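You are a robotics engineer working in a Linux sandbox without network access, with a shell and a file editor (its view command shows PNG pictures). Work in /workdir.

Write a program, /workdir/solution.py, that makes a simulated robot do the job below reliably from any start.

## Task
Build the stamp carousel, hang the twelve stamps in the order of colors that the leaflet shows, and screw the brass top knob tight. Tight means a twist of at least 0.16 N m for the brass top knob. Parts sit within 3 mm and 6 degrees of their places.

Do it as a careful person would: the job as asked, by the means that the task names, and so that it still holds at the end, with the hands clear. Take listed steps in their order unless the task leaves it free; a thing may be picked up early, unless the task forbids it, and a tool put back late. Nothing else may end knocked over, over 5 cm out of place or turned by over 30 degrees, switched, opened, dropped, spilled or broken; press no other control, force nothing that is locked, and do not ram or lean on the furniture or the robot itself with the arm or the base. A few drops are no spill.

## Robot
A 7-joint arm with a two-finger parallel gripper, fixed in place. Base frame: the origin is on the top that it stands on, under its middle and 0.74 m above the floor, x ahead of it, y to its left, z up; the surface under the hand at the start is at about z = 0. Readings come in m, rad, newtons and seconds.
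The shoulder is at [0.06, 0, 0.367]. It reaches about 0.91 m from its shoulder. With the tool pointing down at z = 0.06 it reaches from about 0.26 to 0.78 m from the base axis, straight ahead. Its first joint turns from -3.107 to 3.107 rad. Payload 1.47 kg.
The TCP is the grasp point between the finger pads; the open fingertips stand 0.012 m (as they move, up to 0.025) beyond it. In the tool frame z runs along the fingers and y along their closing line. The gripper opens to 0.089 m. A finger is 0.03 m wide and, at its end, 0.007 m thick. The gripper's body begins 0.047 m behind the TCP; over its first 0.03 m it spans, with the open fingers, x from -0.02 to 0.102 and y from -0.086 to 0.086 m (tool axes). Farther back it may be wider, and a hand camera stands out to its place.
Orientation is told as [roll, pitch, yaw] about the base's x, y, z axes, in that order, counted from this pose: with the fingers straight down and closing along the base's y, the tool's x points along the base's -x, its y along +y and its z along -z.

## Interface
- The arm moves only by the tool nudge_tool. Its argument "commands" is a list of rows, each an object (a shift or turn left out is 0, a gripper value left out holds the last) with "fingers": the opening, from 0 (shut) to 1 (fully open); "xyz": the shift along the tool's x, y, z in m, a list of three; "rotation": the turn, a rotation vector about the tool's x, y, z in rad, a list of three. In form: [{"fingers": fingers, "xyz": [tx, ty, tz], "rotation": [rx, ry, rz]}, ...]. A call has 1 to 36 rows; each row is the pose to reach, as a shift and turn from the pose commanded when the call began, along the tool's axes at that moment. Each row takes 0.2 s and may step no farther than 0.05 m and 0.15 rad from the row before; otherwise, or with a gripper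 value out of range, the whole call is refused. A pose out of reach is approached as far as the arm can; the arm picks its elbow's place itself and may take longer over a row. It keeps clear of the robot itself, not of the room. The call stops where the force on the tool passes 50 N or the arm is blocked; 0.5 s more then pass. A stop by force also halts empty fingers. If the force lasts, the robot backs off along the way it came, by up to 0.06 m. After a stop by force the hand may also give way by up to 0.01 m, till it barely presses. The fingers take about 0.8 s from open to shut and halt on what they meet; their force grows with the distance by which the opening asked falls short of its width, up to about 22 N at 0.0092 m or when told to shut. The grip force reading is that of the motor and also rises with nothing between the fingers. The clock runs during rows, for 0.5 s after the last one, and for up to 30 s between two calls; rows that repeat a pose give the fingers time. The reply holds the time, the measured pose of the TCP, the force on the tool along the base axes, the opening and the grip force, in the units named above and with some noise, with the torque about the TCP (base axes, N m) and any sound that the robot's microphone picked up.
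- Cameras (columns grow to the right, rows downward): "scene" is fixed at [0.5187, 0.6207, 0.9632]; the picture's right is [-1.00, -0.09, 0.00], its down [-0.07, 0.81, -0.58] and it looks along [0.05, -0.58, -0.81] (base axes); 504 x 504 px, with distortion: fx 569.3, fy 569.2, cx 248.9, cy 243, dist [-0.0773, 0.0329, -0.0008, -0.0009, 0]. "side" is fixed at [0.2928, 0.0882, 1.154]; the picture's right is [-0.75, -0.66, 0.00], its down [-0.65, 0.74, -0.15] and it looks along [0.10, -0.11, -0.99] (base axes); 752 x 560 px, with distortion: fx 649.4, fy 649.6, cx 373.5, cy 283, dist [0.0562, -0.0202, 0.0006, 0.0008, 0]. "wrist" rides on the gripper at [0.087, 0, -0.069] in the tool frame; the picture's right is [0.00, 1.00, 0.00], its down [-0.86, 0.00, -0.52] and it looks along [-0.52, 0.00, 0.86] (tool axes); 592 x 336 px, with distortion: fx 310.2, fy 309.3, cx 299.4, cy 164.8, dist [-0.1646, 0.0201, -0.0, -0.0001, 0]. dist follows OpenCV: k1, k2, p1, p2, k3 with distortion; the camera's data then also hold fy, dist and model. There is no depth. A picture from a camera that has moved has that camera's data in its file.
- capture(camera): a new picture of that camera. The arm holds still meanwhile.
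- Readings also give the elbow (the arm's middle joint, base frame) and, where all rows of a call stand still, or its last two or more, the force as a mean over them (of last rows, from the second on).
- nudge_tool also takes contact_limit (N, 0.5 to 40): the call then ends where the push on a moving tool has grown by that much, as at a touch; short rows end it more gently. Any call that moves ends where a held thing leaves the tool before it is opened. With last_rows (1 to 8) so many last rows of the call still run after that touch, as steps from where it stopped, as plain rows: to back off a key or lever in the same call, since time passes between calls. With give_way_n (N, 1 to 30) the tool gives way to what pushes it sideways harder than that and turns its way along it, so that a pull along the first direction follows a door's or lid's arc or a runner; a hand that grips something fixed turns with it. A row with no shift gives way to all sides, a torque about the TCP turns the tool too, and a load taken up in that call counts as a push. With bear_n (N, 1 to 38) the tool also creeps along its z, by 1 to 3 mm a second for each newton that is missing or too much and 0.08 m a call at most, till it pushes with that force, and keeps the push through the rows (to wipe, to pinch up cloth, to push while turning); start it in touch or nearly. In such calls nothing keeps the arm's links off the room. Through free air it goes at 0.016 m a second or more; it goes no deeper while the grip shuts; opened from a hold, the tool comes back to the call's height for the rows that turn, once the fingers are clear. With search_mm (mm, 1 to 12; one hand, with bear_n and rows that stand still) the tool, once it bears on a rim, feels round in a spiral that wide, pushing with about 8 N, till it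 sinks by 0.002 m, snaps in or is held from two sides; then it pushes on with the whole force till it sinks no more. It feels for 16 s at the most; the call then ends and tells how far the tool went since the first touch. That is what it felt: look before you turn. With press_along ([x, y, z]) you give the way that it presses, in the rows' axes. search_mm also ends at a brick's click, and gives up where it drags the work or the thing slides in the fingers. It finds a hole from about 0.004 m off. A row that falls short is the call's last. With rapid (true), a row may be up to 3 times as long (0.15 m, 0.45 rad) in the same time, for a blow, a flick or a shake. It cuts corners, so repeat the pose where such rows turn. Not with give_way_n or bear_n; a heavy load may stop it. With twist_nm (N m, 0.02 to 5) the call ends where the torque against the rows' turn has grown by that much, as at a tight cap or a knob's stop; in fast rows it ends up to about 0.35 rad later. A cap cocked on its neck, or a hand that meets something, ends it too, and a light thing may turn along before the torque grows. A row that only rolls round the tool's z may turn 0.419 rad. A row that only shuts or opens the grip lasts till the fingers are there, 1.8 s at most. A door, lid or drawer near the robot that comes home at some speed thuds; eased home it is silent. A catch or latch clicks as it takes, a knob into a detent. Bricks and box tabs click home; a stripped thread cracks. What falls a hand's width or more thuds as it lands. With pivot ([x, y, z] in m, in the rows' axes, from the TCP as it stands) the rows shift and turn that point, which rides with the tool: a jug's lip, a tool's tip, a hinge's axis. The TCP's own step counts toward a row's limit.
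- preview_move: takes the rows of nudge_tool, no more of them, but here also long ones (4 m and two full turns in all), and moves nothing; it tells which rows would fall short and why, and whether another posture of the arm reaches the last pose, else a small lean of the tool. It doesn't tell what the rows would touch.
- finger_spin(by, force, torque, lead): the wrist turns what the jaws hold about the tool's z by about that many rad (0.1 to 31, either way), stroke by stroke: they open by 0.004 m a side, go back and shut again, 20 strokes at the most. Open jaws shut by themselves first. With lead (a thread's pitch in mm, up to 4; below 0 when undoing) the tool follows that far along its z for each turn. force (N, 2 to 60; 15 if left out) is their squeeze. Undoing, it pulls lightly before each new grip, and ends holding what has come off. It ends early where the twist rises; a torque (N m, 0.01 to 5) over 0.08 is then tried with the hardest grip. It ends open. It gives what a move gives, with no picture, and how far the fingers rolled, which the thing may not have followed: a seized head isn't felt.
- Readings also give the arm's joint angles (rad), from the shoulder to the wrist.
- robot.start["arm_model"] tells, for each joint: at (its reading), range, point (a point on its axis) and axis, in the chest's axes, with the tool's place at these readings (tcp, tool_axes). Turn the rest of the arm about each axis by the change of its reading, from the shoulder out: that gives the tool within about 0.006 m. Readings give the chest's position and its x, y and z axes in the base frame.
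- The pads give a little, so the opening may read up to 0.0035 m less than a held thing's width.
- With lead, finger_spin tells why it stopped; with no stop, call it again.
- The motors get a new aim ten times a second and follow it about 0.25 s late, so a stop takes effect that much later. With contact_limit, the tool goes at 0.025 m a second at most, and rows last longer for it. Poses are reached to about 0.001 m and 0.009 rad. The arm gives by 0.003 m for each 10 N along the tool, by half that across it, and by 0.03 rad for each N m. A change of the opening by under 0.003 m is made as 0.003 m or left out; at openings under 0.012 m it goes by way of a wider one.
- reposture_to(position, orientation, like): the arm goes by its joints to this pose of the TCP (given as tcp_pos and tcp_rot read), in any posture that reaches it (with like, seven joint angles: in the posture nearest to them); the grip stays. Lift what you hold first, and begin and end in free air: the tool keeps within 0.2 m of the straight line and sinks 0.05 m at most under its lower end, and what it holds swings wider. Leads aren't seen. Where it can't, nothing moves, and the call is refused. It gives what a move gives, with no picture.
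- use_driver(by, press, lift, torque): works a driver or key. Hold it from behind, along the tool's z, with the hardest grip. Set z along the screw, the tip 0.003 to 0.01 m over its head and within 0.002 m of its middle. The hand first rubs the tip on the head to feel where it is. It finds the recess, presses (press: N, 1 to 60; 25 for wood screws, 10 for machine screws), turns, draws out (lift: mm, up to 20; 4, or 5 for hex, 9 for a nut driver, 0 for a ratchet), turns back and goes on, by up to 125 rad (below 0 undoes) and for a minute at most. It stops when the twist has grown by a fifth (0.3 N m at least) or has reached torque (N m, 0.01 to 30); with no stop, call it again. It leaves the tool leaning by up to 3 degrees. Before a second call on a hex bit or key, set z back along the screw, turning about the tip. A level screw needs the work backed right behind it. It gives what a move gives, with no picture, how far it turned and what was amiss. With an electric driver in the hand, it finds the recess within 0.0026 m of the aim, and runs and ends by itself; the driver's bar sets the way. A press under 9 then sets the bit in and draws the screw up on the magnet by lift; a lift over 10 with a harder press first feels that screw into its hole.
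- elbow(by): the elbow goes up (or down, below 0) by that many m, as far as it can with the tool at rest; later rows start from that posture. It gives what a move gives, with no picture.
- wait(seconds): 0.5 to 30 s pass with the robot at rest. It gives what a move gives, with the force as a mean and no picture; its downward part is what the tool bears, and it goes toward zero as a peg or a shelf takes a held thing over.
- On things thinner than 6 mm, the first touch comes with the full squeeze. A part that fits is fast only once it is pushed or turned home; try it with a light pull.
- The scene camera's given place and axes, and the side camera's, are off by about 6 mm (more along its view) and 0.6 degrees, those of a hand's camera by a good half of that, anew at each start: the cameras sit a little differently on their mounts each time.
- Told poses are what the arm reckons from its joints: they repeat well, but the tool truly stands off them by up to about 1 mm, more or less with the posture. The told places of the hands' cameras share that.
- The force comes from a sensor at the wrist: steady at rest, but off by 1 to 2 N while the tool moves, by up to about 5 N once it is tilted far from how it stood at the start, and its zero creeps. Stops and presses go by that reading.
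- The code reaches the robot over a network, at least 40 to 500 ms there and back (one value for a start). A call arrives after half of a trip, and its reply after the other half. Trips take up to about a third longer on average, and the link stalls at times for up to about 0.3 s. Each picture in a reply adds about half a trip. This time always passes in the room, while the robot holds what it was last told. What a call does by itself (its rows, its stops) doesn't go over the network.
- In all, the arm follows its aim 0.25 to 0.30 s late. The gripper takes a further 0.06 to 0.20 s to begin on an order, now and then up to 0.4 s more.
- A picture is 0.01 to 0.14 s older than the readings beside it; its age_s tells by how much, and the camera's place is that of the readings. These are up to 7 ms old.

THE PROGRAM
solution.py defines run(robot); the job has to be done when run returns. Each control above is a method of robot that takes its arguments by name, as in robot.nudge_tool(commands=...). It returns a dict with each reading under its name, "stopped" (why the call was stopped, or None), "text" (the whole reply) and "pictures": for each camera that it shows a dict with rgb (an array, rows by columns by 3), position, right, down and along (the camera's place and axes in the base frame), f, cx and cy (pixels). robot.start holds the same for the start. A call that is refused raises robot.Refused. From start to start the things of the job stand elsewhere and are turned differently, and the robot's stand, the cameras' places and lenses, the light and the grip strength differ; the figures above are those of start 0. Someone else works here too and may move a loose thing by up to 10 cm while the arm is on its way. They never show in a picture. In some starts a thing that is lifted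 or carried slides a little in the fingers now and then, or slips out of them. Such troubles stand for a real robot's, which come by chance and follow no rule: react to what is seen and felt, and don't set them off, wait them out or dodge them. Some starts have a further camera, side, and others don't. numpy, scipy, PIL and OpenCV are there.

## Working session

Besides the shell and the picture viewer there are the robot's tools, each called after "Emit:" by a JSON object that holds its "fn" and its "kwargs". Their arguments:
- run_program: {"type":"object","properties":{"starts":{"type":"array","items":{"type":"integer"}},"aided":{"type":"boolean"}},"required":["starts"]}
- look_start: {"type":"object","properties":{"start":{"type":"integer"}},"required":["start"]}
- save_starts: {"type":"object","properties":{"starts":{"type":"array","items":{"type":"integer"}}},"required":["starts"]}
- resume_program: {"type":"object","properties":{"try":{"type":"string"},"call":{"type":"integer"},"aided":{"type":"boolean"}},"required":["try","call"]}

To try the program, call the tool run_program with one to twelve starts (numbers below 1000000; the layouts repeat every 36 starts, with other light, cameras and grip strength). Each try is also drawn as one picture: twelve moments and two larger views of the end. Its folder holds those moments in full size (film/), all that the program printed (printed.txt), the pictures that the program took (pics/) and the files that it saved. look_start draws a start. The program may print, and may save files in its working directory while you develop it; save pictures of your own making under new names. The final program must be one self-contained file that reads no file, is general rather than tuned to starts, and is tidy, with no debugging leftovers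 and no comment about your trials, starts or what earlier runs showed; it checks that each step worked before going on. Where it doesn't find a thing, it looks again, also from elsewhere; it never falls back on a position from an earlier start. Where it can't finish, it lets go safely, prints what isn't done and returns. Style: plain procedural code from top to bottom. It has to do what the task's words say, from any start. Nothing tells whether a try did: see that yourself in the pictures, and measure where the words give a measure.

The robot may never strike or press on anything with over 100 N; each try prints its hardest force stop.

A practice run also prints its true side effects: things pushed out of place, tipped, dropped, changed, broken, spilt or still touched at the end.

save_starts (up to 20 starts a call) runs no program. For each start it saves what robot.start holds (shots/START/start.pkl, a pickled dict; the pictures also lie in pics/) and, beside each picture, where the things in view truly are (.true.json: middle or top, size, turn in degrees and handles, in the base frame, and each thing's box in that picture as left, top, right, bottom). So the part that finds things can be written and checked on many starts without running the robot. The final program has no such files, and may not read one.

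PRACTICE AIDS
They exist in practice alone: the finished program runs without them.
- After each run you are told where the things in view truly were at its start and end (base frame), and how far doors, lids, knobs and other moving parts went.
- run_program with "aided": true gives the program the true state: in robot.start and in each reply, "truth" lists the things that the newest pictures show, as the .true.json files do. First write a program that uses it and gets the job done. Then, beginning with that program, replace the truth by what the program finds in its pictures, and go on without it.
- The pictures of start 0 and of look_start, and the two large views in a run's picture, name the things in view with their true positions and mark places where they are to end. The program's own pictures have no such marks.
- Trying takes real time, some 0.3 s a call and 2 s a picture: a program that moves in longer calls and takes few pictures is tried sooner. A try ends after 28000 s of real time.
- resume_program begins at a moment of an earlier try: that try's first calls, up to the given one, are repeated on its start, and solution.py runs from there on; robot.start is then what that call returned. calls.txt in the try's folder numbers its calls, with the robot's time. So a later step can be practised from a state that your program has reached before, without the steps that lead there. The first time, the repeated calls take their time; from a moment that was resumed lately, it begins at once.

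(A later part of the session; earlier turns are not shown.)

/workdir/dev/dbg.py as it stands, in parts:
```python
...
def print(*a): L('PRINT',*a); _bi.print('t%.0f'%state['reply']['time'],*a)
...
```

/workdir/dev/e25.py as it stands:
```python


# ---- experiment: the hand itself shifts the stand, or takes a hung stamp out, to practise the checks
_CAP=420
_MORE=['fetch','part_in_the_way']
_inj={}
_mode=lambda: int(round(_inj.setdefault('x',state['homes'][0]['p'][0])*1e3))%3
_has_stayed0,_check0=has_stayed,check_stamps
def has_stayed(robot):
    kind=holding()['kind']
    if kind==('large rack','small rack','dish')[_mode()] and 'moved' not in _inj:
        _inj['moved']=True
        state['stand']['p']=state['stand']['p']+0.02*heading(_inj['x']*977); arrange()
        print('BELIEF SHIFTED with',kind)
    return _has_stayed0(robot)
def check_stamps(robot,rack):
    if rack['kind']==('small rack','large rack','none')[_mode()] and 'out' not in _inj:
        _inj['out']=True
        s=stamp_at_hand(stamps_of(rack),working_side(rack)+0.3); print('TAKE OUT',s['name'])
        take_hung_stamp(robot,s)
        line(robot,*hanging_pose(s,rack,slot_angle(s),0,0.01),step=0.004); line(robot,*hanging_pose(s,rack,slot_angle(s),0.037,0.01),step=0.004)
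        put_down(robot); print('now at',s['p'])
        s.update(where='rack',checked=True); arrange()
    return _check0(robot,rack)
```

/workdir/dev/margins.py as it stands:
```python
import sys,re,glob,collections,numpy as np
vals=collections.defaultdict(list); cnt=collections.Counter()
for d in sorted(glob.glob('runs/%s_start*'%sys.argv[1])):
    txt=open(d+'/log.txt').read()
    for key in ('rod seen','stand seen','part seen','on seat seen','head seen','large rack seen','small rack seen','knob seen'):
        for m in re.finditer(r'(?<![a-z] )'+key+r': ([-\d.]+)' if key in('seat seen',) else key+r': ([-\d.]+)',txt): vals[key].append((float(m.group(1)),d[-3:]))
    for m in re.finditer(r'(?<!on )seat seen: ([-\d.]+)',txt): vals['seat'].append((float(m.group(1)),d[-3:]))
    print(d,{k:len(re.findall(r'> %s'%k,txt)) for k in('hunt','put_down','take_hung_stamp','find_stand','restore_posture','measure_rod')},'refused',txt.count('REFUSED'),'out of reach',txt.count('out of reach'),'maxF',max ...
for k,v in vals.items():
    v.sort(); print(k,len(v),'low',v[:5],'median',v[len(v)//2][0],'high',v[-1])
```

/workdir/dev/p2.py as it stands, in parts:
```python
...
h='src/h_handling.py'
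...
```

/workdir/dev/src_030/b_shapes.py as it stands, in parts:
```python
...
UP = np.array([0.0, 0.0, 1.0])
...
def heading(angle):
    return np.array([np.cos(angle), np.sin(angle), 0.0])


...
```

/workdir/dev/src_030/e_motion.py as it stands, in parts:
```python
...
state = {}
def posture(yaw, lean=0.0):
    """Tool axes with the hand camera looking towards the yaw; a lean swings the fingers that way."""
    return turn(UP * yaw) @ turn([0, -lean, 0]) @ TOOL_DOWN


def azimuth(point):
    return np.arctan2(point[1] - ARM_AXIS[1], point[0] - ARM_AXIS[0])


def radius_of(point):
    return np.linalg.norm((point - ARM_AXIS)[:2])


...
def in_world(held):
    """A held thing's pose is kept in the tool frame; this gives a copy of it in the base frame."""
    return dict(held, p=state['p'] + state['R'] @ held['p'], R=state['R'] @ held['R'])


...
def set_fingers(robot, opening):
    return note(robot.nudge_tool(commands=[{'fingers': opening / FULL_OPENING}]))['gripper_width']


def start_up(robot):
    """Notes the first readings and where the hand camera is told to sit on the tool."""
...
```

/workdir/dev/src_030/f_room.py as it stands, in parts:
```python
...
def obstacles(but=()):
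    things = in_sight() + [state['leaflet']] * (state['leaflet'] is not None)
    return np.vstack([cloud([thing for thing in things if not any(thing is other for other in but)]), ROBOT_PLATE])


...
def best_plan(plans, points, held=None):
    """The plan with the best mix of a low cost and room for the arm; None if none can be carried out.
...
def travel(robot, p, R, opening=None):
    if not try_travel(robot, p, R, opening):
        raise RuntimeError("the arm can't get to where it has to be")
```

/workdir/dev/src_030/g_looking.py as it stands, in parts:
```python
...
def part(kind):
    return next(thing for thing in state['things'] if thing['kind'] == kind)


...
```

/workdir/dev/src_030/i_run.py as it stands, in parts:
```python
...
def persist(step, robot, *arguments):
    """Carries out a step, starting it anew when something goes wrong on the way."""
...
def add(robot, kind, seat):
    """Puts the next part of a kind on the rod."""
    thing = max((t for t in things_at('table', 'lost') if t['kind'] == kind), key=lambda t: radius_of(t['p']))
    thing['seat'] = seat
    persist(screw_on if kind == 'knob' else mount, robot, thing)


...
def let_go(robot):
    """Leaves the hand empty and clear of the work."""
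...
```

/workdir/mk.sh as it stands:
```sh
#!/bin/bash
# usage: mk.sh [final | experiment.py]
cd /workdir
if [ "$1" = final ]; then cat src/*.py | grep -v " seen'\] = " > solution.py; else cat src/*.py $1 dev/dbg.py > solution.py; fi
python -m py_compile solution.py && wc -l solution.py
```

View /workdir/view/a.png

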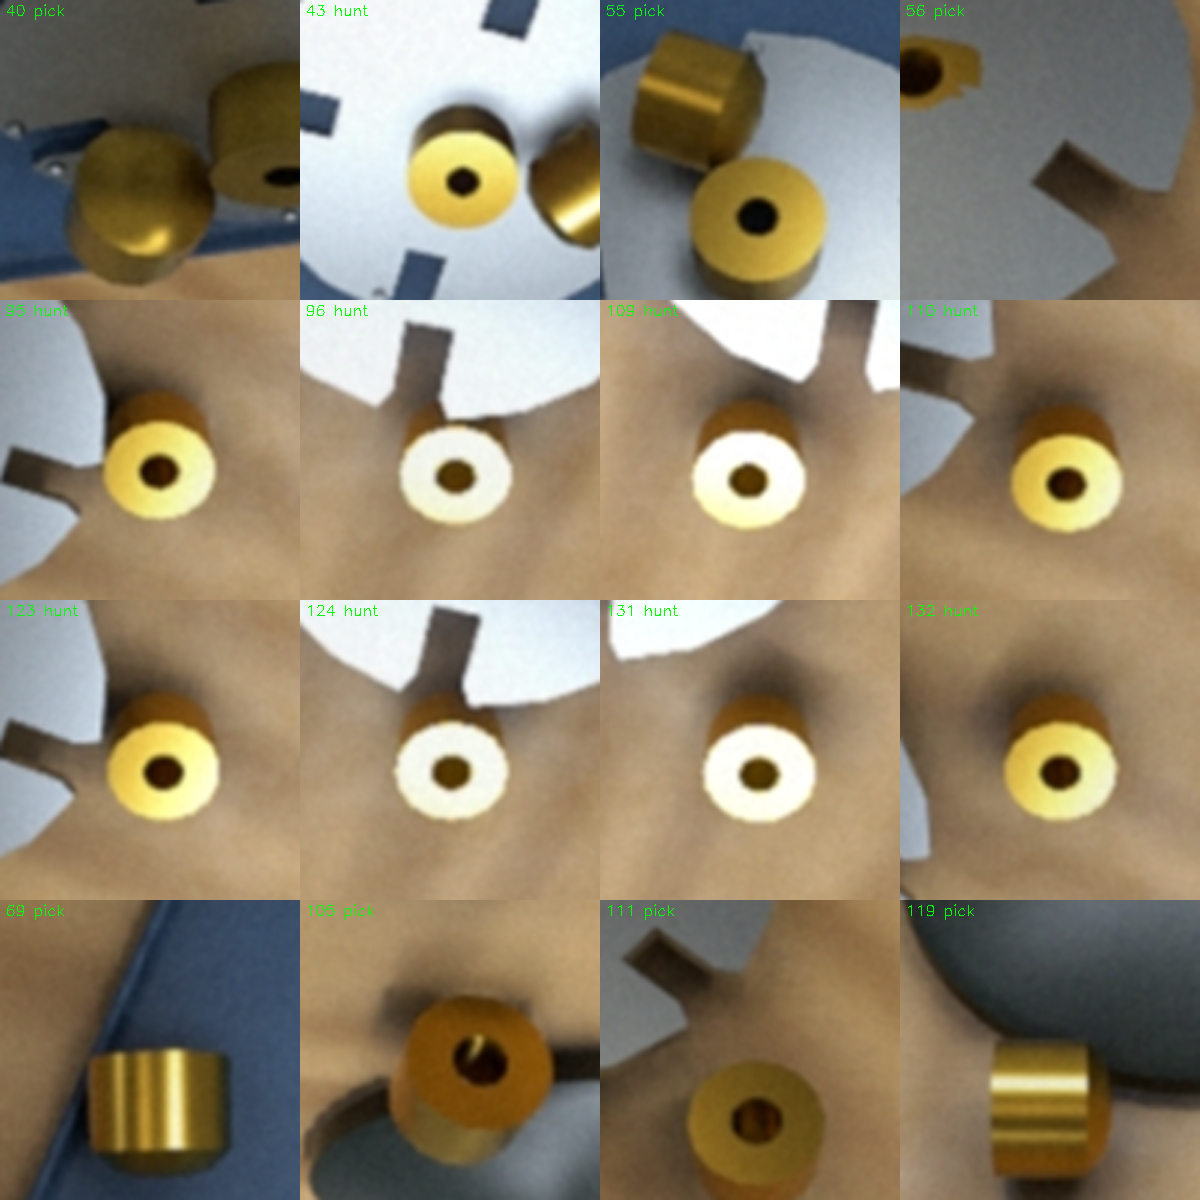

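```bash
cd /workdir && cat > dev/e28.py <<'EOF'


# ---- experiment: the job without the stamps; the knob is dropped, tilted, before it is screwed on
import random as _random
_CAP=300
_MORE=['fetch','part_in_the_way']
def run(robot):
    start_up(robot); persist(get_ready,robot)
    for kind,seat in (('long sleeve',0.022),('large rack',0.072),('long sleeve',0.092),('small rack',0.142),('short sleeve',0.162),('dish',0.188)):
        add(robot,kind,seat)
    k=part('knob'); k['seat']=0.2235; rnd=_random.Random(int(state['stand']['p'][0]*1e3))
    persist(fetch,robot,k); home=[h for h in state['homes'] if h['kind']=='large rack'][0]
    plans=[]
    for _ in range(60):
        p=home['p']+0.06*heading(rnd.random()*6.3)+rnd.uniform(0.07,0.11)*UP
        p=p-max(radius_of(p)-0.6,0)*heading(azimuth(p))
        plans.append({'cost':rnd.random(),'opening':0.04,'poses':[(p,posture(azimuth(p)-rnd.uniform(0.8,2.2),rnd.uniform(0.7,0.9)))]})
    p,R=best_plan(plans,obstacles(),k)['poses'][0]
    travel(robot,p,R); print('DROP',p)
    set_fingers(robot,0.04); k.update(in_world(k),where='lost')
    try: add(robot,'knob',0.2235); print('TIGHT',k['p'])
    except Exception as e: print('FAILED',e)
    let_go(robot)
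EOF
./mk.sh dev/e28.py
```

```text
2041 solution.py
```

Emit:
{"fn": "run_program", "kwargs": {"starts": [2,5,8,12,13,23,30,35], "aided": true}}

```text
start 2: the program ran to its end; ended at 658 s after 207 calls; force stops 0; side effects: none; picture: runs/032_start2/film.png
truly, at the start (base frame, m): carousel stand middle [0.314, -0.335, 0.115], turned -174.0 degrees; long sleeve middle [0.1, -0.237, 0.029], turned -180.0 degrees; large stamp rack middle [0.675, -0.392, 0.014], turned -180.0 degrees; red stamp middle [-0.033, -0.361, 0.032], turned -180.0 degrees; orange stamp middle [0.029, -0.423, 0.032], turned -180.0 degrees; yellow stamp middle [0.091, -0.299, 0.032], turned -180.0 degrees; green stamp middle [0.153, -0.361, 0.032], turned -180.0 degrees; teal stamp middle [-0.033, -0.299, 0.032], turned -180.0 degrees; blue stamp middle [0.153, -0.423, 0.032], turned -180.0 degrees; purple stamp middle [0.029, -0.361, 0.032], turned -180.0 degrees; pink stamp middle [-0.033, -0.423, 0.032], turned -180.0 degrees; long sleeve middle [0.02, -0.237, 0.029], turned -180.0 degrees; small stamp rack middle [0.532, -0.27, 0.014], turned -180.0 degrees; black stamp middle [0.091, -0.423, 0.032], turned -180.0 degrees; white stamp middle [0.029, -0.299, 0.032], turned -180.0 degrees; brown stamp middle [0.091, -0.361, 0.032], turned -180.0 degrees
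truly, at the end (base frame, m): carousel stand middle [0.314, -0.335, 0.115], turned -174.0 degrees; long sleeve middle [0.314, -0.335, 0.047], turned -167.0 degrees; large stamp rack middle [0.314, -0.335, 0.082], turned 89.0 degrees; red stamp middle [-0.033, -0.361, 0.032], turned 180.0 degrees; orange stamp middle [0.029, -0.423, 0.032], turned 180.0 degrees; yellow stamp middle [0.091, -0.299, 0.032], turned 180.0 degrees; green stamp middle [0.153, -0.361, 0.032], turned 180.0 degrees; teal stamp middle [-0.033, -0.299, 0.032], turned 180.0 degrees; blue stamp middle [0.153, -0.423, 0.032], turned 180.0 degrees; purple stamp middle [0.029, -0.361, 0.032], turned 180.0 degrees; pink stamp middle [-0.033, -0.423, 0.032], turned 180.0 degrees; long sleeve middle [0.314, -0.335, 0.117], turned -142.0 degrees; small stamp rack middle [0.315, -0.335, 0.152], turned 169.0 degrees; black stamp middle [0.091, -0.423, 0.032], turned 180.0 degrees; white stamp middle [0.029, -0.299, 0.032], turned 180.0 degrees; brown stamp middle [0.091, -0.361, 0.032], turned 180.0 degrees
t175 Trying again: the large rack slipped out of the fingers.
t423 DROP [ 0.59   -0.2812  0.0785]
t655 TIGHT [ 0.3156 -0.3365  0.2162]

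start 5: the program ran to its end; ended at 587 s after 193 calls; force stops 0; side effects: none; picture: runs/032_start5/film.png
truly, at the start (base frame, m): carousel stand middle [0.414, 0.022, 0.115], turned -159.0 degrees; long sleeve middle [0.203, -0.062, 0.029], turned -135.0 degrees; large stamp rack middle [0.676, 0.253, 0.014], turned -131.0 degrees; red stamp middle [0.197, -0.243, 0.032], turned -135.0 degrees; orange stamp middle [0.284, -0.243, 0.032], turned -135.0 degrees; yellow stamp middle [0.24, -0.112, 0.032], turned -135.0 degrees; green stamp middle [0.328, -0.112, 0.032], turned -135.0 degrees; teal stamp middle [0.153, -0.199, 0.032], turned -135.0 degrees; blue stamp middle [0.372, -0.156, 0.032], turned -135.0 degrees; purple stamp middle [0.24, -0.199, 0.032], turned -135.0 degrees; pink stamp middle [0.24, -0.287, 0.032], turned -135.0 degrees; long sleeve middle [0.146, -0.118, 0.029], turned -135.0 degrees; small stamp rack middle [0.49, 0.225, 0.014], turned -131.0 degrees; black stamp middle [0.328, -0.199, 0.032], turned -135.0 degrees; white stamp middle [0.197, -0.156, 0.032], turned -135.0 degrees; brown stamp middle [0.284, -0.156, 0.032], turned -135.0 degrees
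truly, at the end (base frame, m): carousel stand middle [0.426, -0.037, 0.115], turned -159.0 degrees; long sleeve middle [0.426, -0.037, 0.047], turned -76.0 degrees; large stamp rack middle [0.426, -0.037, 0.082], turned 145.0 degrees; red stamp middle [0.198, -0.244, 0.032], turned -135.0 degrees; orange stamp middle [0.285, -0.244, 0.032], turned -135.0 degrees; yellow stamp middle [0.241, -0.112, 0.032], turned -135.0 degrees; green stamp middle [0.329, -0.112, 0.032], turned -135.0 degrees; teal stamp middle [0.154, -0.2, 0.032], turned -135.0 degrees; blue stamp middle [0.373, -0.156, 0.032], turned -135.0 degrees; purple stamp middle [0.241, -0.2, 0.032], turned -135.0 degrees; pink stamp middle [0.241, -0.288, 0.032], turned -135.0 degrees; long sleeve middle [0.426, -0.037, 0.117], turned -34.0 degrees; small stamp rack middle [0.426, -0.037, 0.152], turned -152.0 degrees; black stamp middle [0.329, -0.2, 0.032], turned -135.0 degrees; white stamp middle [0.198, -0.156, 0.032], turned -135.0 degrees; brown stamp middle [0.285, -0.156, 0.032], turned -135.0 degrees
t388 DROP [0.5932 0.2751 0.0787]
t584 TIGHT [ 0.427  -0.0387  0.2158]

start 8: the program ran to its end; ended at 613 s after 188 calls; force stops 0; side effects: none; picture: runs/032_start8/film.png
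truly, at the start (base frame, m): carousel stand middle [0.4, 0.026, 0.115], turned -153.0 degrees; long sleeve middle [0.203, -0.062, 0.029], turned -135.0 degrees; large stamp rack middle [0.675, 0.251, 0.014], turned -130.0 degrees; red stamp middle [0.197, -0.243, 0.032], turned -135.0 degrees; orange stamp middle [0.284, -0.243, 0.032], turned -135.0 degrees; yellow stamp middle [0.24, -0.112, 0.032], turned -135.0 degrees; green stamp middle [0.328, -0.112, 0.032], turned -135.0 degrees; teal stamp middle [0.153, -0.199, 0.032], turned -135.0 degrees; blue stamp middle [0.372, -0.156, 0.032], turned -135.0 degrees; purple stamp middle [0.24, -0.199, 0.032], turned -135.0 degrees; pink stamp middle [0.24, -0.287, 0.032], turned -135.0 degrees; long sleeve middle [0.146, -0.118, 0.029], turned -135.0 degrees; small stamp rack middle [0.49, 0.22, 0.014], turned -130.0 degrees; black stamp middle [0.328, -0.199, 0.032], turned -135.0 degrees; white stamp middle [0.197, -0.156, 0.032], turned -135.0 degrees; brown stamp middle [0.284, -0.156, 0.032], turned -135.0 degrees
truly, at the end (base frame, m): carousel stand middle [0.4, 0.026, 0.115], turned -153.0 degrees; long sleeve middle [0.4, 0.026, 0.047], turned -93.0 degrees; large stamp rack middle [0.4, 0.026, 0.082], turned 158.0 degrees; red stamp middle [0.197, -0.243, 0.032], turned -135.0 degrees; orange stamp middle [0.285, -0.243, 0.032], turned -135.0 degrees; yellow stamp middle [0.242, -0.111, 0.032], turned -135.0 degrees; green stamp middle [0.33, -0.112, 0.032], turned -135.0 degrees; teal stamp middle [0.154, -0.199, 0.032], turned -135.0 degrees; blue stamp middle [0.373, -0.156, 0.032], turned -135.0 degrees; purple stamp middle [0.241, -0.199, 0.032], turned -135.0 degrees; pink stamp middle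 [0.241, -0.287, 0.032], turned -135.0 degrees; long sleeve middle [0.4, 0.026, 0.117], turned -21.0 degrees; small stamp rack middle [0.401, 0.026, 0.152], turned -138.0 degrees; black stamp middle [0.329, -0.2, 0.032], turned -135.0 degrees; white stamp middle [0.198, -0.155, 0.032], turned -135.0 degrees; brown stamp middle [0.286, -0.156, 0.032], turned -135.0 degrees
t368 DROP [0.6317 0.1822 0.1069]
t610 TIGHT [0.4001 0.0265 0.215 ]

start 12: the program ran to its end; ended at 572 s after 172 calls; force stops 0; side effects: none; picture: runs/032_start12/film.png
truly, at the start (base frame, m): carousel stand middle [0.31, 0.424, 0.115], turned -76.0 degrees; long sleeve middle [0.237, 0.2, 0.029], turned -90.0 degrees; large stamp rack middle [0.362, 0.735, 0.014], turned -90.0 degrees; red stamp middle [0.361, 0.067, 0.032], turned -90.0 degrees; orange stamp middle [0.423, 0.129, 0.032], turned -90.0 degrees; yellow stamp middle [0.299, 0.191, 0.032], turned -90.0 degrees; green stamp middle [0.361, 0.253, 0.032], turned -90.0 degrees; teal stamp middle [0.299, 0.067, 0.032], turned -90.0 degrees; blue stamp middle [0.423, 0.253, 0.032], turned -90.0 degrees; purple stamp middle [0.361, 0.129, 0.032], turned -90.0 degrees; pink stamp middle [0.423, 0.067, 0.032], turned -90.0 degrees; long sleeve middle [0.237, 0.12, 0.029], turned -90.0 degrees; small stamp rack middle [0.24, 0.592, 0.014], turned -90.0 degrees; black stamp middle [0.423, 0.191, 0.032], turned -90.0 degrees; white stamp middle [0.299, 0.129, 0.032], turned -90.0 degrees; brown stamp middle [0.361, 0.191, 0.032], turned -90.0 degrees
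truly, at the end (base frame, m): carousel stand middle [0.31, 0.424, 0.115], turned -77.0 degrees; long sleeve middle [0.31, 0.424, 0.047], turned -47.0 degrees; large stamp rack middle [0.31, 0.424, 0.082], turned -144.0 degrees; red stamp middle [0.361, 0.067, 0.032], turned -90.0 degrees; orange stamp middle [0.423, 0.129, 0.032], turned -90.0 degrees; yellow stamp middle [0.3, 0.191, 0.032], turned -90.0 degrees; green stamp middle [0.362, 0.253, 0.032], turned -90.0 degrees; teal stamp middle [0.299, 0.067, 0.032], turned -90.0 degrees; blue stamp middle [0.424, 0.253, 0.032], turned -90.0 degrees; purple stamp middle [0.361, 0.129, 0.032], turned -90.0 degrees; pink stamp middle [0.423, 0.067, 0.032], turned -90.0 degrees; long sleeve middle [0.31, 0.424, 0.117], turned -26.0 degrees; small stamp rack middle [0.31, 0.424, 0.152], turned -91.0 degrees; black stamp middle [0.424, 0.191, 0.032], turned -90.0 degrees; white stamp middle [0.299, 0.129, 0.032], turned -90.0 degrees; brown stamp middle [0.362, 0.191, 0.032], turned -90.0 degrees
t361 DROP [0.2539 0.5678 0.0859]
t569 TIGHT [0.3117 0.4234 0.2146]

start 13: the program ran to its end; ended at 677 s after 189 calls; force stops 0; side effects: none; picture: runs/032_start13/film.png
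truly, at the start (base frame, m): carousel stand middle [0.544, 0.06, 0.115], turned -141.0 degrees; long sleeve middle [0.309, -0.026, 0.029], turned -135.0 degrees; large stamp rack middle [0.825, 0.262, 0.014], turned -133.0 degrees; red stamp middle [0.303, -0.208, 0.032], turned -135.0 degrees; orange stamp middle [0.39, -0.208, 0.032], turned -135.0 degrees; yellow stamp middle [0.346, -0.076, 0.032], turned -135.0 degrees; green stamp middle [0.434, -0.076, 0.032], turned -135.0 degrees; teal stamp middle [0.259, -0.164, 0.032], turned -135.0 degrees; blue stamp middle [0.478, -0.12, 0.032], turned -135.0 degrees; purple stamp middle [0.346, -0.164, 0.032], turned -135.0 degrees; pink stamp middle [0.346, -0.252, 0.032], turned -135.0 degrees; long sleeve middle [0.252, -0.083, 0.029], turned -135.0 degrees; small stamp rack middle [0.638, 0.24, 0.014], turned -133.0 degrees; black stamp middle [0.434, -0.164, 0.032], turned -135.0 degrees; white stamp middle [0.303, -0.12, 0.032], turned -135.0 degrees; brown stamp middle [0.39, -0.12, 0.032], turned -135.0 degrees
truly, at the end (base frame, m): carousel stand middle [0.544, 0.06, 0.115], turned -141.0 degrees; long sleeve middle [0.544, 0.06, 0.047], turned -123.0 degrees; large stamp rack middle [0.544, 0.06, 0.082], turned 162.0 degrees; red stamp middle [0.303, -0.208, 0.032], turned -135.0 degrees; orange stamp middle [0.39, -0.208, 0.032], turned -135.0 degrees; yellow stamp middle [0.346, -0.076, 0.032], turned -135.0 degrees; green stamp middle [0.434, -0.076, 0.032], turned -135.0 degrees; teal stamp middle [0.259, -0.164, 0.032], turned -135.0 degrees; blue stamp middle [0.478, -0.12, 0.032], turned -135.0 degrees; purple stamp middle [0.346, -0.164, 0.032], turned -135.0 degrees; pink stamp middle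 [0.346, -0.252, 0.032], turned -135.0 degrees; long sleeve middle [0.544, 0.06, 0.117], turned -116.0 degrees; small stamp rack middle [0.544, 0.06, 0.152], turned -133.0 degrees; black stamp middle [0.434, -0.164, 0.032], turned -135.0 degrees; white stamp middle [0.303, -0.12, 0.032], turned -135.0 degrees; brown stamp middle [0.39, -0.12, 0.032], turned -135.0 degrees
t422 DROP [0.6174 0.222  0.0793]
t674 TIGHT [0.5427 0.0591 0.2152]

start 23: the program ran to its end; ended at 771 s after 243 calls; force stops 0; side effects: none; picture: runs/032_start23/film.png
truly, at the start (base frame, m): carousel stand middle [0.503, 0.117, 0.115], turned -138.0 degrees; long sleeve middle [0.274, 0.009, 0.029], turned -135.0 degrees; large stamp rack middle [0.78, 0.312, 0.014], turned -139.0 degrees; red stamp middle [0.267, -0.173, 0.032], turned -135.0 degrees; orange stamp middle [0.355, -0.173, 0.032], turned -135.0 degrees; yellow stamp middle [0.311, -0.041, 0.032], turned -135.0 degrees; green stamp middle [0.399, -0.041, 0.032], turned -135.0 degrees; teal stamp middle [0.223, -0.129, 0.032], turned -135.0 degrees; blue stamp middle [0.443, -0.085, 0.032], turned -135.0 degrees; purple stamp middle [0.311, -0.129, 0.032], turned -135.0 degrees; pink stamp middle [0.311, -0.216, 0.032], turned -135.0 degrees; long sleeve middle [0.217, -0.047, 0.029], turned -135.0 degrees; small stamp rack middle [0.592, 0.311, 0.014], turned -139.0 degrees; black stamp middle [0.399, -0.129, 0.032], turned -135.0 degrees; white stamp middle [0.267, -0.085, 0.032], turned -135.0 degrees; brown stamp middle [0.355, -0.085, 0.032], turned -135.0 degrees
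truly, at the end (base frame, m): carousel stand middle [0.503, 0.117, 0.115], turned -139.0 degrees; long sleeve middle [0.503, 0.117, 0.047], turned -113.0 degrees; large stamp rack middle [0.503, 0.117, 0.082], turned 168.0 degrees; red stamp middle [0.267, -0.172, 0.032], turned -135.0 degrees; orange stamp middle [0.355, -0.172, 0.032], turned -135.0 degrees; yellow stamp middle [0.311, -0.041, 0.032], turned -135.0 degrees; green stamp middle [0.399, -0.041, 0.032], turned -135.0 degrees; teal stamp middle [0.223, -0.129, 0.032], turned -135.0 degrees; blue stamp middle [0.443, -0.085, 0.032], turned -135.0 degrees; purple stamp middle [0.311, -0.129, 0.032], turned -135.0 degrees; pink stamp middle [0.311, -0.216, 0.032], turned -135.0 degrees; long sleeve middle [0.503, 0.117, 0.117], turned -97.0 degrees; small stamp rack middle [0.503, 0.117, 0.152], turned -139.0 degrees; black stamp middle [0.399, -0.129, 0.032], turned -135.0 degrees; white stamp middle [0.267, -0.085, 0.032], turned -135.0 degrees; brown stamp middle [0.355, -0.085, 0.032], turned -135.0 degrees
t271 Trying again: the small rack slipped out of the fingers.
t430 DROP [0.6225 0.2089 0.0922]
t768 TIGHT [0.5021 0.1173 0.2151]

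start 30: the program ran to its end; ended at 384 s after 147 calls; force stops 0; side effects: none; picture: runs/032_start30/film.png
truly, at the start (base frame, m): carousel stand middle [0.397, -0.361, 0.115], turned 168.0 degrees; long sleeve middle [0.2, -0.237, 0.029], turned -180.0 degrees; large stamp rack middle [0.75, -0.393, 0.014], turned 161.0 degrees; red stamp middle [0.067, -0.361, 0.032], turned -180.0 degrees; orange stamp middle [0.129, -0.423, 0.032], turned -180.0 degrees; yellow stamp middle [0.191, -0.299, 0.032], turned -180.0 degrees; green stamp middle [0.253, -0.361, 0.032], turned -180.0 degrees; teal stamp middle [0.067, -0.299, 0.032], turned -180.0 degrees; blue stamp middle [0.253, -0.423, 0.032], turned -180.0 degrees; purple stamp middle [0.129, -0.361, 0.032], turned -180.0 degrees; pink stamp middle [0.067, -0.423, 0.032], turned -180.0 degrees; long sleeve middle [0.12, -0.237, 0.029], turned -180.0 degrees; small stamp rack middle [0.656, -0.23, 0.014], turned 161.0 degrees; black stamp middle [0.191, -0.423, 0.032], turned -180.0 degrees; white stamp middle [0.129, -0.299, 0.032], turned -180.0 degrees; brown stamp middle [0.191, -0.361, 0.032], turned -180.0 degrees
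truly, at the end (base frame, m): carousel stand middle [0.397, -0.361, 0.115], turned 168.0 degrees; long sleeve middle [0.397, -0.361, 0.047], turned -178.0 degrees; large stamp rack middle [0.397, -0.361, 0.082], turned 97.0 degrees; red stamp middle [0.067, -0.361, 0.032], turned -180.0 degrees; orange stamp middle [0.129, -0.423, 0.032], turned -180.0 degrees; yellow stamp middle [0.191, -0.299, 0.032], turned -180.0 degrees; green stamp middle [0.253, -0.361, 0.032], turned -180.0 degrees; teal stamp middle [0.067, -0.299, 0.032], turned -180.0 degrees; blue stamp middle [0.253, -0.423, 0.032], turned -180.0 degrees; purple stamp middle [0.129, -0.361, 0.032], turned -180.0 degrees; pink stamp middle [0.067, -0.423, 0.032], turned -180.0 degrees; long sleeve middle [0.397, -0.361, 0.117], turned -155.0 degrees; small stamp rack middle [0.397, -0.361, 0.152], turned 149.0 degrees; black stamp middle [0.191, -0.423, 0.032], turned -180.0 degrees; white stamp middle [0.129, -0.299, 0.032], turned -180.0 degrees; brown stamp middle [0.191, -0.361, 0.032], turned -180.0 degrees
 in try_travel
    if follow_route(robot, p, R, opening):
       ~~~~~~~~~~~~^^^^^^^^^^^^^^^^^^^^^^
  File "solution.py", line 963, in follow_route
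    return follow(robot, poses + straight(last, (p, R), step) * bool(last[0][2] > p[2] + 0.0005), opening)
  File "solution.py", line 749, in follow
    check_grip()
    ~~~~~~~~~~^^
  File "solution.py", line 741, in check_grip
    raise RuntimeError(f"the {held['name']} slipped out of the fingers")
RuntimeError: the knob slipped out of the fingers

start 35: the program ran to its end; ended at 616 s after 185 calls; force stops 0; side effects: none; picture: runs/032_start35/film.png
truly, at the start (base frame, m): carousel stand middle [0.429, 0.0, 0.115], turned -128.0 degrees; long sleeve middle [0.203, -0.062, 0.029], turned -135.0 degrees; large stamp rack middle [0.666, 0.24, 0.014], turned -133.0 degrees; red stamp middle [0.197, -0.243, 0.032], turned -135.0 degrees; orange stamp middle [0.284, -0.243, 0.032], turned -135.0 degrees; yellow stamp middle [0.24, -0.112, 0.032], turned -135.0 degrees; green stamp middle [0.328, -0.112, 0.032], turned -135.0 degrees; teal stamp middle [0.153, -0.199, 0.032], turned -135.0 degrees; blue stamp middle [0.372, -0.156, 0.032], turned -135.0 degrees; purple stamp middle [0.24, -0.199, 0.032], turned -135.0 degrees; pink stamp middle [0.24, -0.287, 0.032], turned -135.0 degrees; long sleeve middle [0.146, -0.118, 0.029], turned -135.0 degrees; small stamp rack middle [0.479, 0.217, 0.014], turned -133.0 degrees; black stamp middle [0.328, -0.199, 0.032], turned -135.0 degrees; white stamp middle [0.197, -0.156, 0.032], turned -135.0 degrees; brown stamp middle [0.284, -0.156, 0.032], turned -135.0 degrees
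truly, at the end (base frame, m): carousel stand middle [0.43, 0.0, 0.115], turned -128.0 degrees; long sleeve middle [0.429, 0.0, 0.047], turned -98.0 degrees; large stamp rack middle [0.43, 0.001, 0.082], turned 146.0 degrees; red stamp middle [0.197, -0.242, 0.032], turned -136.0 degrees; orange stamp middle [0.285, -0.243, 0.032], turned -136.0 degrees; yellow stamp middle [0.242, -0.111, 0.032], turned -135.0 degrees; green stamp middle [0.33, -0.112, 0.032], turned -135.0 degrees; teal stamp middle [0.154, -0.198, 0.032], turned -135.0 degrees; blue stamp middle [0.374, -0.156, 0.032], turned -136.0 degrees; purple stamp middle [0.242, -0.199, 0.032], turned -135.0 degrees; pink stamp middle [0.241, -0.286, 0.032], turned -136.0 degrees; long sleeve middle [0.43, 0.0, 0.117], turned -33.0 degrees; small stamp rack middle [0.43, 0.001, 0.152], turned -145.0 degrees; black stamp middle [0.329, -0.199, 0.032], turned -136.0 degrees; white stamp middle [0.198, -0.154, 0.032], turned -135.0 degrees; brown stamp middle [0.286, -0.155, 0.032], turned -135.0 degrees
t381 DROP [0.6049 0.2444 0.0828]
t613 TIGHT [0.4292 0.0012 0.2149]
```

```bash
cd /workdir && for s in 2 5 8 12 13 23 35; do echo "== $s"; awk '/PRINT DROP/{f=1} f' runs/032_start$s/log.txt | grep -E '^(<+ (plan_grasp|hunt|see_knob|thread)|>+ put_down)|finge0' | cut -c1-190; done; python dev/margins.py 032 | grep maxF | sed 's/{.*}//'
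```

```text
== 2
<<<<< hunt  1 stray seen: knob@[ 0.7595 -0.3315  0.0179] 0.5954 knob@[ 0.7511 -0.3395  0.0179] 0.7771 [-0.0383  0.9993 -0.0051]
<<<<< plan_grasp {'cost': 2.958, 'yaw': 1.809, 'lean': -0.95, 'opening': 0.04, 'room': 0.021}
<< thread  seat seen: -0.0030 [-0.003  -0.0016  0.2205]
   [199] finge0 t550 [0.3143, -0.3351, 0.2466] [-0.0, -0.01, 1.52] F [-0.1, -0.3, 0.0] w 0.0416 q [-0.6, -0.1, -0.3, 2.3, -0.0, 0.9, 0.7] fingers rolled: 14.992 strokes: 6
   [200] finge0 t611 [0.3141, -0.3359, 0.244] [-0.03, -0.02, 2.23] F [-0.1, -0.2, 0.0] w 0.0416 q [-0.5, -0.0, -0.4, 2.3, 0.0, 0.9, -0.0] fingers rolled: 14.992 strokes: 7
   [201] finge0 t647 [0.3144, -0.3358, 0.2426] [-0.01, -0.03, 1.91] F [-0.3, -0.4, 0.0] w 0.0416 q [-0.5, -0.0, -0.5, 2.3, 0.0, 0.9, 0.3] fingers rolled: 7.575 strokes: 5 stopped: the twist 
<< see_knob  knob seen: 0.7638 [0.0007 0.0002 0.2162]
== 5
<<<<< hunt  1 stray seen: knob@[0.6123 0.2349 0.0033] 0.9779 knob@[0.6124 0.2351 0.004 ] 0.9584 [0. 0. 1.]
<<<<< plan_grasp {'cost': 0.015, 'yaw': -1.248, 'lean': 0.0, 'opening': 0.046, 'room': 0.04}
<< thread  seat seen: -0.0004 [-0.0006  0.0001  0.2231]
   [185] finge0 t478 [0.4266, -0.0376, 0.2484] [0.02, 0.0, 2.34] F [0.1, 0.3, -0.3] w 0.042 q [-0.0, -0.2, -0.1, 2.5, -0.0, 0.9, 0.7] fingers rolled: 14.992 strokes: 6
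   [186] finge0 t540 [0.4271, -0.0373, 0.2454] [0.03, -0.0, 3.04] F [0.1, 0.2, 0.0] w 0.0429 q [-0.0, -0.2, -0.1, 2.5, -0.1, 0.8, 0.1] fingers rolled: 14.992 strokes: 7
   [187] finge0 t578 [0.4267, -0.0371, 0.2439] [0.03, -0.0, 2.86] F [0.2, 0.2, -0.1] w 0.0416 q [-0.1, -0.2, -0.0, 2.5, -0.0, 0.8, 0.2] fingers rolled: 7.278 strokes: 5 stopped: the twist at
<< see_knob  knob seen: 0.8543 [0.     0.0004 0.2158]
== 8
<<<<< hunt  1 stray seen: knob@[0.49   0.1384 0.0178] 0.6282 knob@[0.5031 0.1407 0.0177] 0.7399 [-0.7967  0.6043 -0.0001]
<<<<< plan_grasp {'cost': 3.038, 'yaw': 2.293, 'lean': -0.95, 'opening': 0.04, 'room': 0.019}
<< thread  seat seen: 0.0011 [-0.0005 -0.0041  0.2246]
   [180] finge0 t506 [0.4003, 0.0263, 0.249] [0.01, -0.01, 2.5] F [-0.4, -0.1, -0.2] w 0.0416 q [-0.4, -0.3, 0.4, 2.6, 0.2, 0.9, 0.6] fingers rolled: 14.992 strokes: 6
   [181] finge0 t558 [0.4003, 0.026, 0.2471] [0.01, 0.01, 0.06] F [-0.3, -0.3, -0.4] w 0.0416 q [-0.7, -0.4, 0.7, 2.6, 0.4, 0.9, 2.9] fingers rolled: 14.992 strokes: 6
   [182] finge0 t603 [0.4001, 0.026, 0.2457] [-0.0, -0.02, 2.88] F [-0.2, -0.3, -0.2] w 0.0416 q [-0.3, -0.3, 0.3, 2.6, 0.2, 0.9, 0.2] fingers rolled: 7.54 strokes: 5 stopped: the twist at t
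<< see_knob  knob seen: 0.7639 [-0.0003 -0.0003  0.215 ]
== 12
<<<<< hunt  1 stray seen: knob@[0.2348 0.6257 0.0036] 0.7746 knob@[0.2409 0.6302 0.0146] 0.6754 [-0.7818 -0.6234  0.0111]
<<<<< plan_grasp {'cost': 2.074, 'yaw': -2.468, 'lean': -0.85, 'opening': 0.04, 'room': 0.021}
<< thread  seat seen: -0.0032 [ 0.001  -0.0007  0.2203]
   [164] finge0 t462 [0.3103, 0.4239, 0.246] [-0.01, 0.01, -2.8] F [0.0, 1.0, 0.3] w 0.0417 q [0.7, 0.2, 0.3, 2.1, -0.1, 0.9, 0.7] fingers rolled: 14.992 strokes: 6
   [165] finge0 t525 [0.3096, 0.4234, 0.2433] [0.01, 0.02, -2.11] F [0.2, 1.1, 0.2] w 0.0417 q [0.6, 0.2, 0.5, 2.1, -0.1, 0.9, 0.1] fingers rolled: 14.992 strokes: 7
   [166] finge0 t562 [0.3097, 0.4236, 0.242] [0.0, 0.02, -2.42] F [0.1, 1.0, -0.1] w 0.0417 q [0.6, 0.2, 0.5, 2.1, -0.1, 0.9, 0.4] fingers rolled: 7.54 strokes: 5 stopped: the twist at the w
<< see_knob  knob seen: 0.7682 [ 0.0003 -0.0003  0.2146]
== 13
<<<<< hunt  1 stray seen: knob@[0.6597 0.1904 0.0177] 0.8541 knob@[0.6597 0.1901 0.0177] 0.6996 [ 0.4137  0.9104 -0.0001]
<<<<< plan_grasp {'cost': 14.858, 'yaw': 4.286, 'lean': 0.25, 'opening': 0.04, 'room': 0.036}
>>>> put_down
<<<<< plan_grasp {'cost': 2.374, 'yaw': 2.098, 'lean': -0.85, 'opening': 0.04, 'room': 0.02}
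<< thread  seat seen: -0.0010 [0.0006 0.0002 0.2225]
   [181] finge0 t566 [0.5439, 0.0592, 0.2484] [-0.01, 0.02, 2.58] F [0.0, 0.1, -0.7] w 0.0417 q [0.3, 0.1, -0.1, 2.1, 0.0, 0.9, 0.7] fingers rolled: 14.992 strokes: 6
   [182] finge0 t627 [0.5438, 0.0598, 0.2459] [0.0, 0.02, -3.02] F [0.1, -0.1, -0.7] w 0.0417 q [0.1, 0.1, 0.0, 2.1, -0.0, 0.9, 0.0] fingers rolled: 14.992 strokes: 7
   [183] finge0 t664 [0.5428, 0.0598, 0.2444] [0.0, 0.03, 2.94] F [0.2, 0.1, -0.4] w 0.0417 q [0.1, 0.1, 0.0, 2.1, -0.0, 0.8, 0.3] fingers rolled: 7.278 strokes: 5 stopped: the twist at the 
<< see_knob  knob seen: 0.7825 [-0.0001 -0.0002  0.2152]
== 23
<<<<< hunt  1 stray seen: knob@[0.5655 0.0905 0.018 ] 0.5253 2 stray seen: knob@[0.4818 0.187  0.018 ] 0.4408 3 stray seen: knob@[0.7725 0.4373 0.0173] 0.9072 knob@[0.7721 0.4377 0.0178] 0.9
<<<<< plan_grasp {'cost': 25.652, 'yaw': 3.929, 'lean': -0.75, 'opening': 0.035, 'room': 0.026}
>>>> put_down
<<<<< plan_grasp {'cost': 2.376, 'yaw': 2.935, 'lean': -0.75, 'opening': 0.04, 'room': 0.023}
<<<<< hunt  1 stray seen: knob@[0.3592 0.2775 0.0174] 0.9331 knob@[0.3437 0.2808 0.0134] 0.8649 [ 0.9784 -0.2066  0.0024]
<<<<< plan_grasp {'cost': 2.864, 'yaw': -0.008, 'lean': -0.75, 'opening': 0.04, 'room': 0.023}
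<< thread  seat seen: -0.0008 [ 0.0014 -0.0017  0.2227]
   [235] finge0 t662 [0.5023, 0.1171, 0.2481] [0.0, -0.0, 2.71] F [0.4, -0.1, -0.5] w 0.0415 q [0.2, 0.1, 0.0, 2.2, -0.0, 0.9, 0.7] fingers rolled: 14.992 strokes: 6
   [236] finge0 t723 [0.5029, 0.1169, 0.2455] [-0.02, 0.01, -2.86] F [-0.1, -0.4, -0.1] w 0.0415 q [0.1, 0.1, 0.1, 2.2, 0.0, 0.9, -0.0] fingers rolled: 14.992 strokes: 7
   [237] finge0 t760 [0.5029, 0.1166, 0.2444] [-0.01, -0.0, 3.13] F [0.2, 0.0, -0.3] w 0.0415 q [0.1, 0.1, 0.1, 2.2, 0.0, 0.9, 0.3] fingers rolled: 7.557 strokes: 5 stopped: the twist at the
<< see_knob  knob seen: 0.6900 [ 0.0004 -0.0008  0.2151]
== 35
<<<<< hunt  1 stray seen: knob@[0.6258 0.2768 0.005 ] 0.9768 knob@[0.6266 0.2781 0.0272] 0.9612 [ 0.0028 -0.0099 -0.9999]
<<<<< plan_grasp {'cost': 16.472, 'yaw': -1.494, 'lean': -0.95, 'opening': 0.04, 'room': 0.021}
>>>> put_down
<<<<< plan_grasp {'cost': 1.428, 'yaw': -0.471, 'lean': -0.95, 'opening': 0.04, 'room': 0.021}
<< thread  seat seen: -0.0008 [ 0.0002 -0.0011  0.2227]
   [177] finge0 t507 [0.4283, 0.0011, 0.248] [-0.0, 0.01, 2.45] F [0.5, -0.2, -0.1] w 0.0415 q [0.0, -0.2, -0.0, 2.5, -0.0, 0.8, 0.7] fingers rolled: 14.992 strokes: 6
   [178] finge0 t568 [0.4288, 0.0008, 0.2438] [0.0, 0.02, -3.13] F [0.0, 0.0, 0.2] w 0.0415 q [0.0, -0.2, -0.0, 2.5, -0.0, 0.8, -0.0] fingers rolled: 14.992 strokes: 7
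   [179] finge0 t605 [0.4288, 0.0008, 0.2418] [0.0, 0.02, 2.84] F [0.2, 0.0, 0.1] w 0.0415 q [-0.0, -0.2, 0.0, 2.6, -0.0, 0.8, 0.3] fingers rolled: 7.295 strokes: 5 stopped: the twist at the
<< see_knob  knob seen: 0.8049 [ 0.0004 -0.0009  0.2149]
runs/032_start12  refused 0 out of reach 1 maxF 4.1
runs/032_start13  refused 0 out of reach 3 maxF 4.4
runs/032_start2  refused 0 out of reach 3 maxF 6.8
runs/032_start23  refused 0 out of reach 7 maxF 5.8
runs/032_start30  refused 0 out of reach 1 maxF 6.3
runs/032_start35  refused 0 out of reach 3 maxF 6.1
runs/032_start5  refused 0 out of reach 2 maxF 3.9
runs/032_start8  refused 0 out of reach 4 maxF 7.5
```

```bash
cd /workdir && ./mk.sh dev/e25.py
```

```text
2042 solution.py
```

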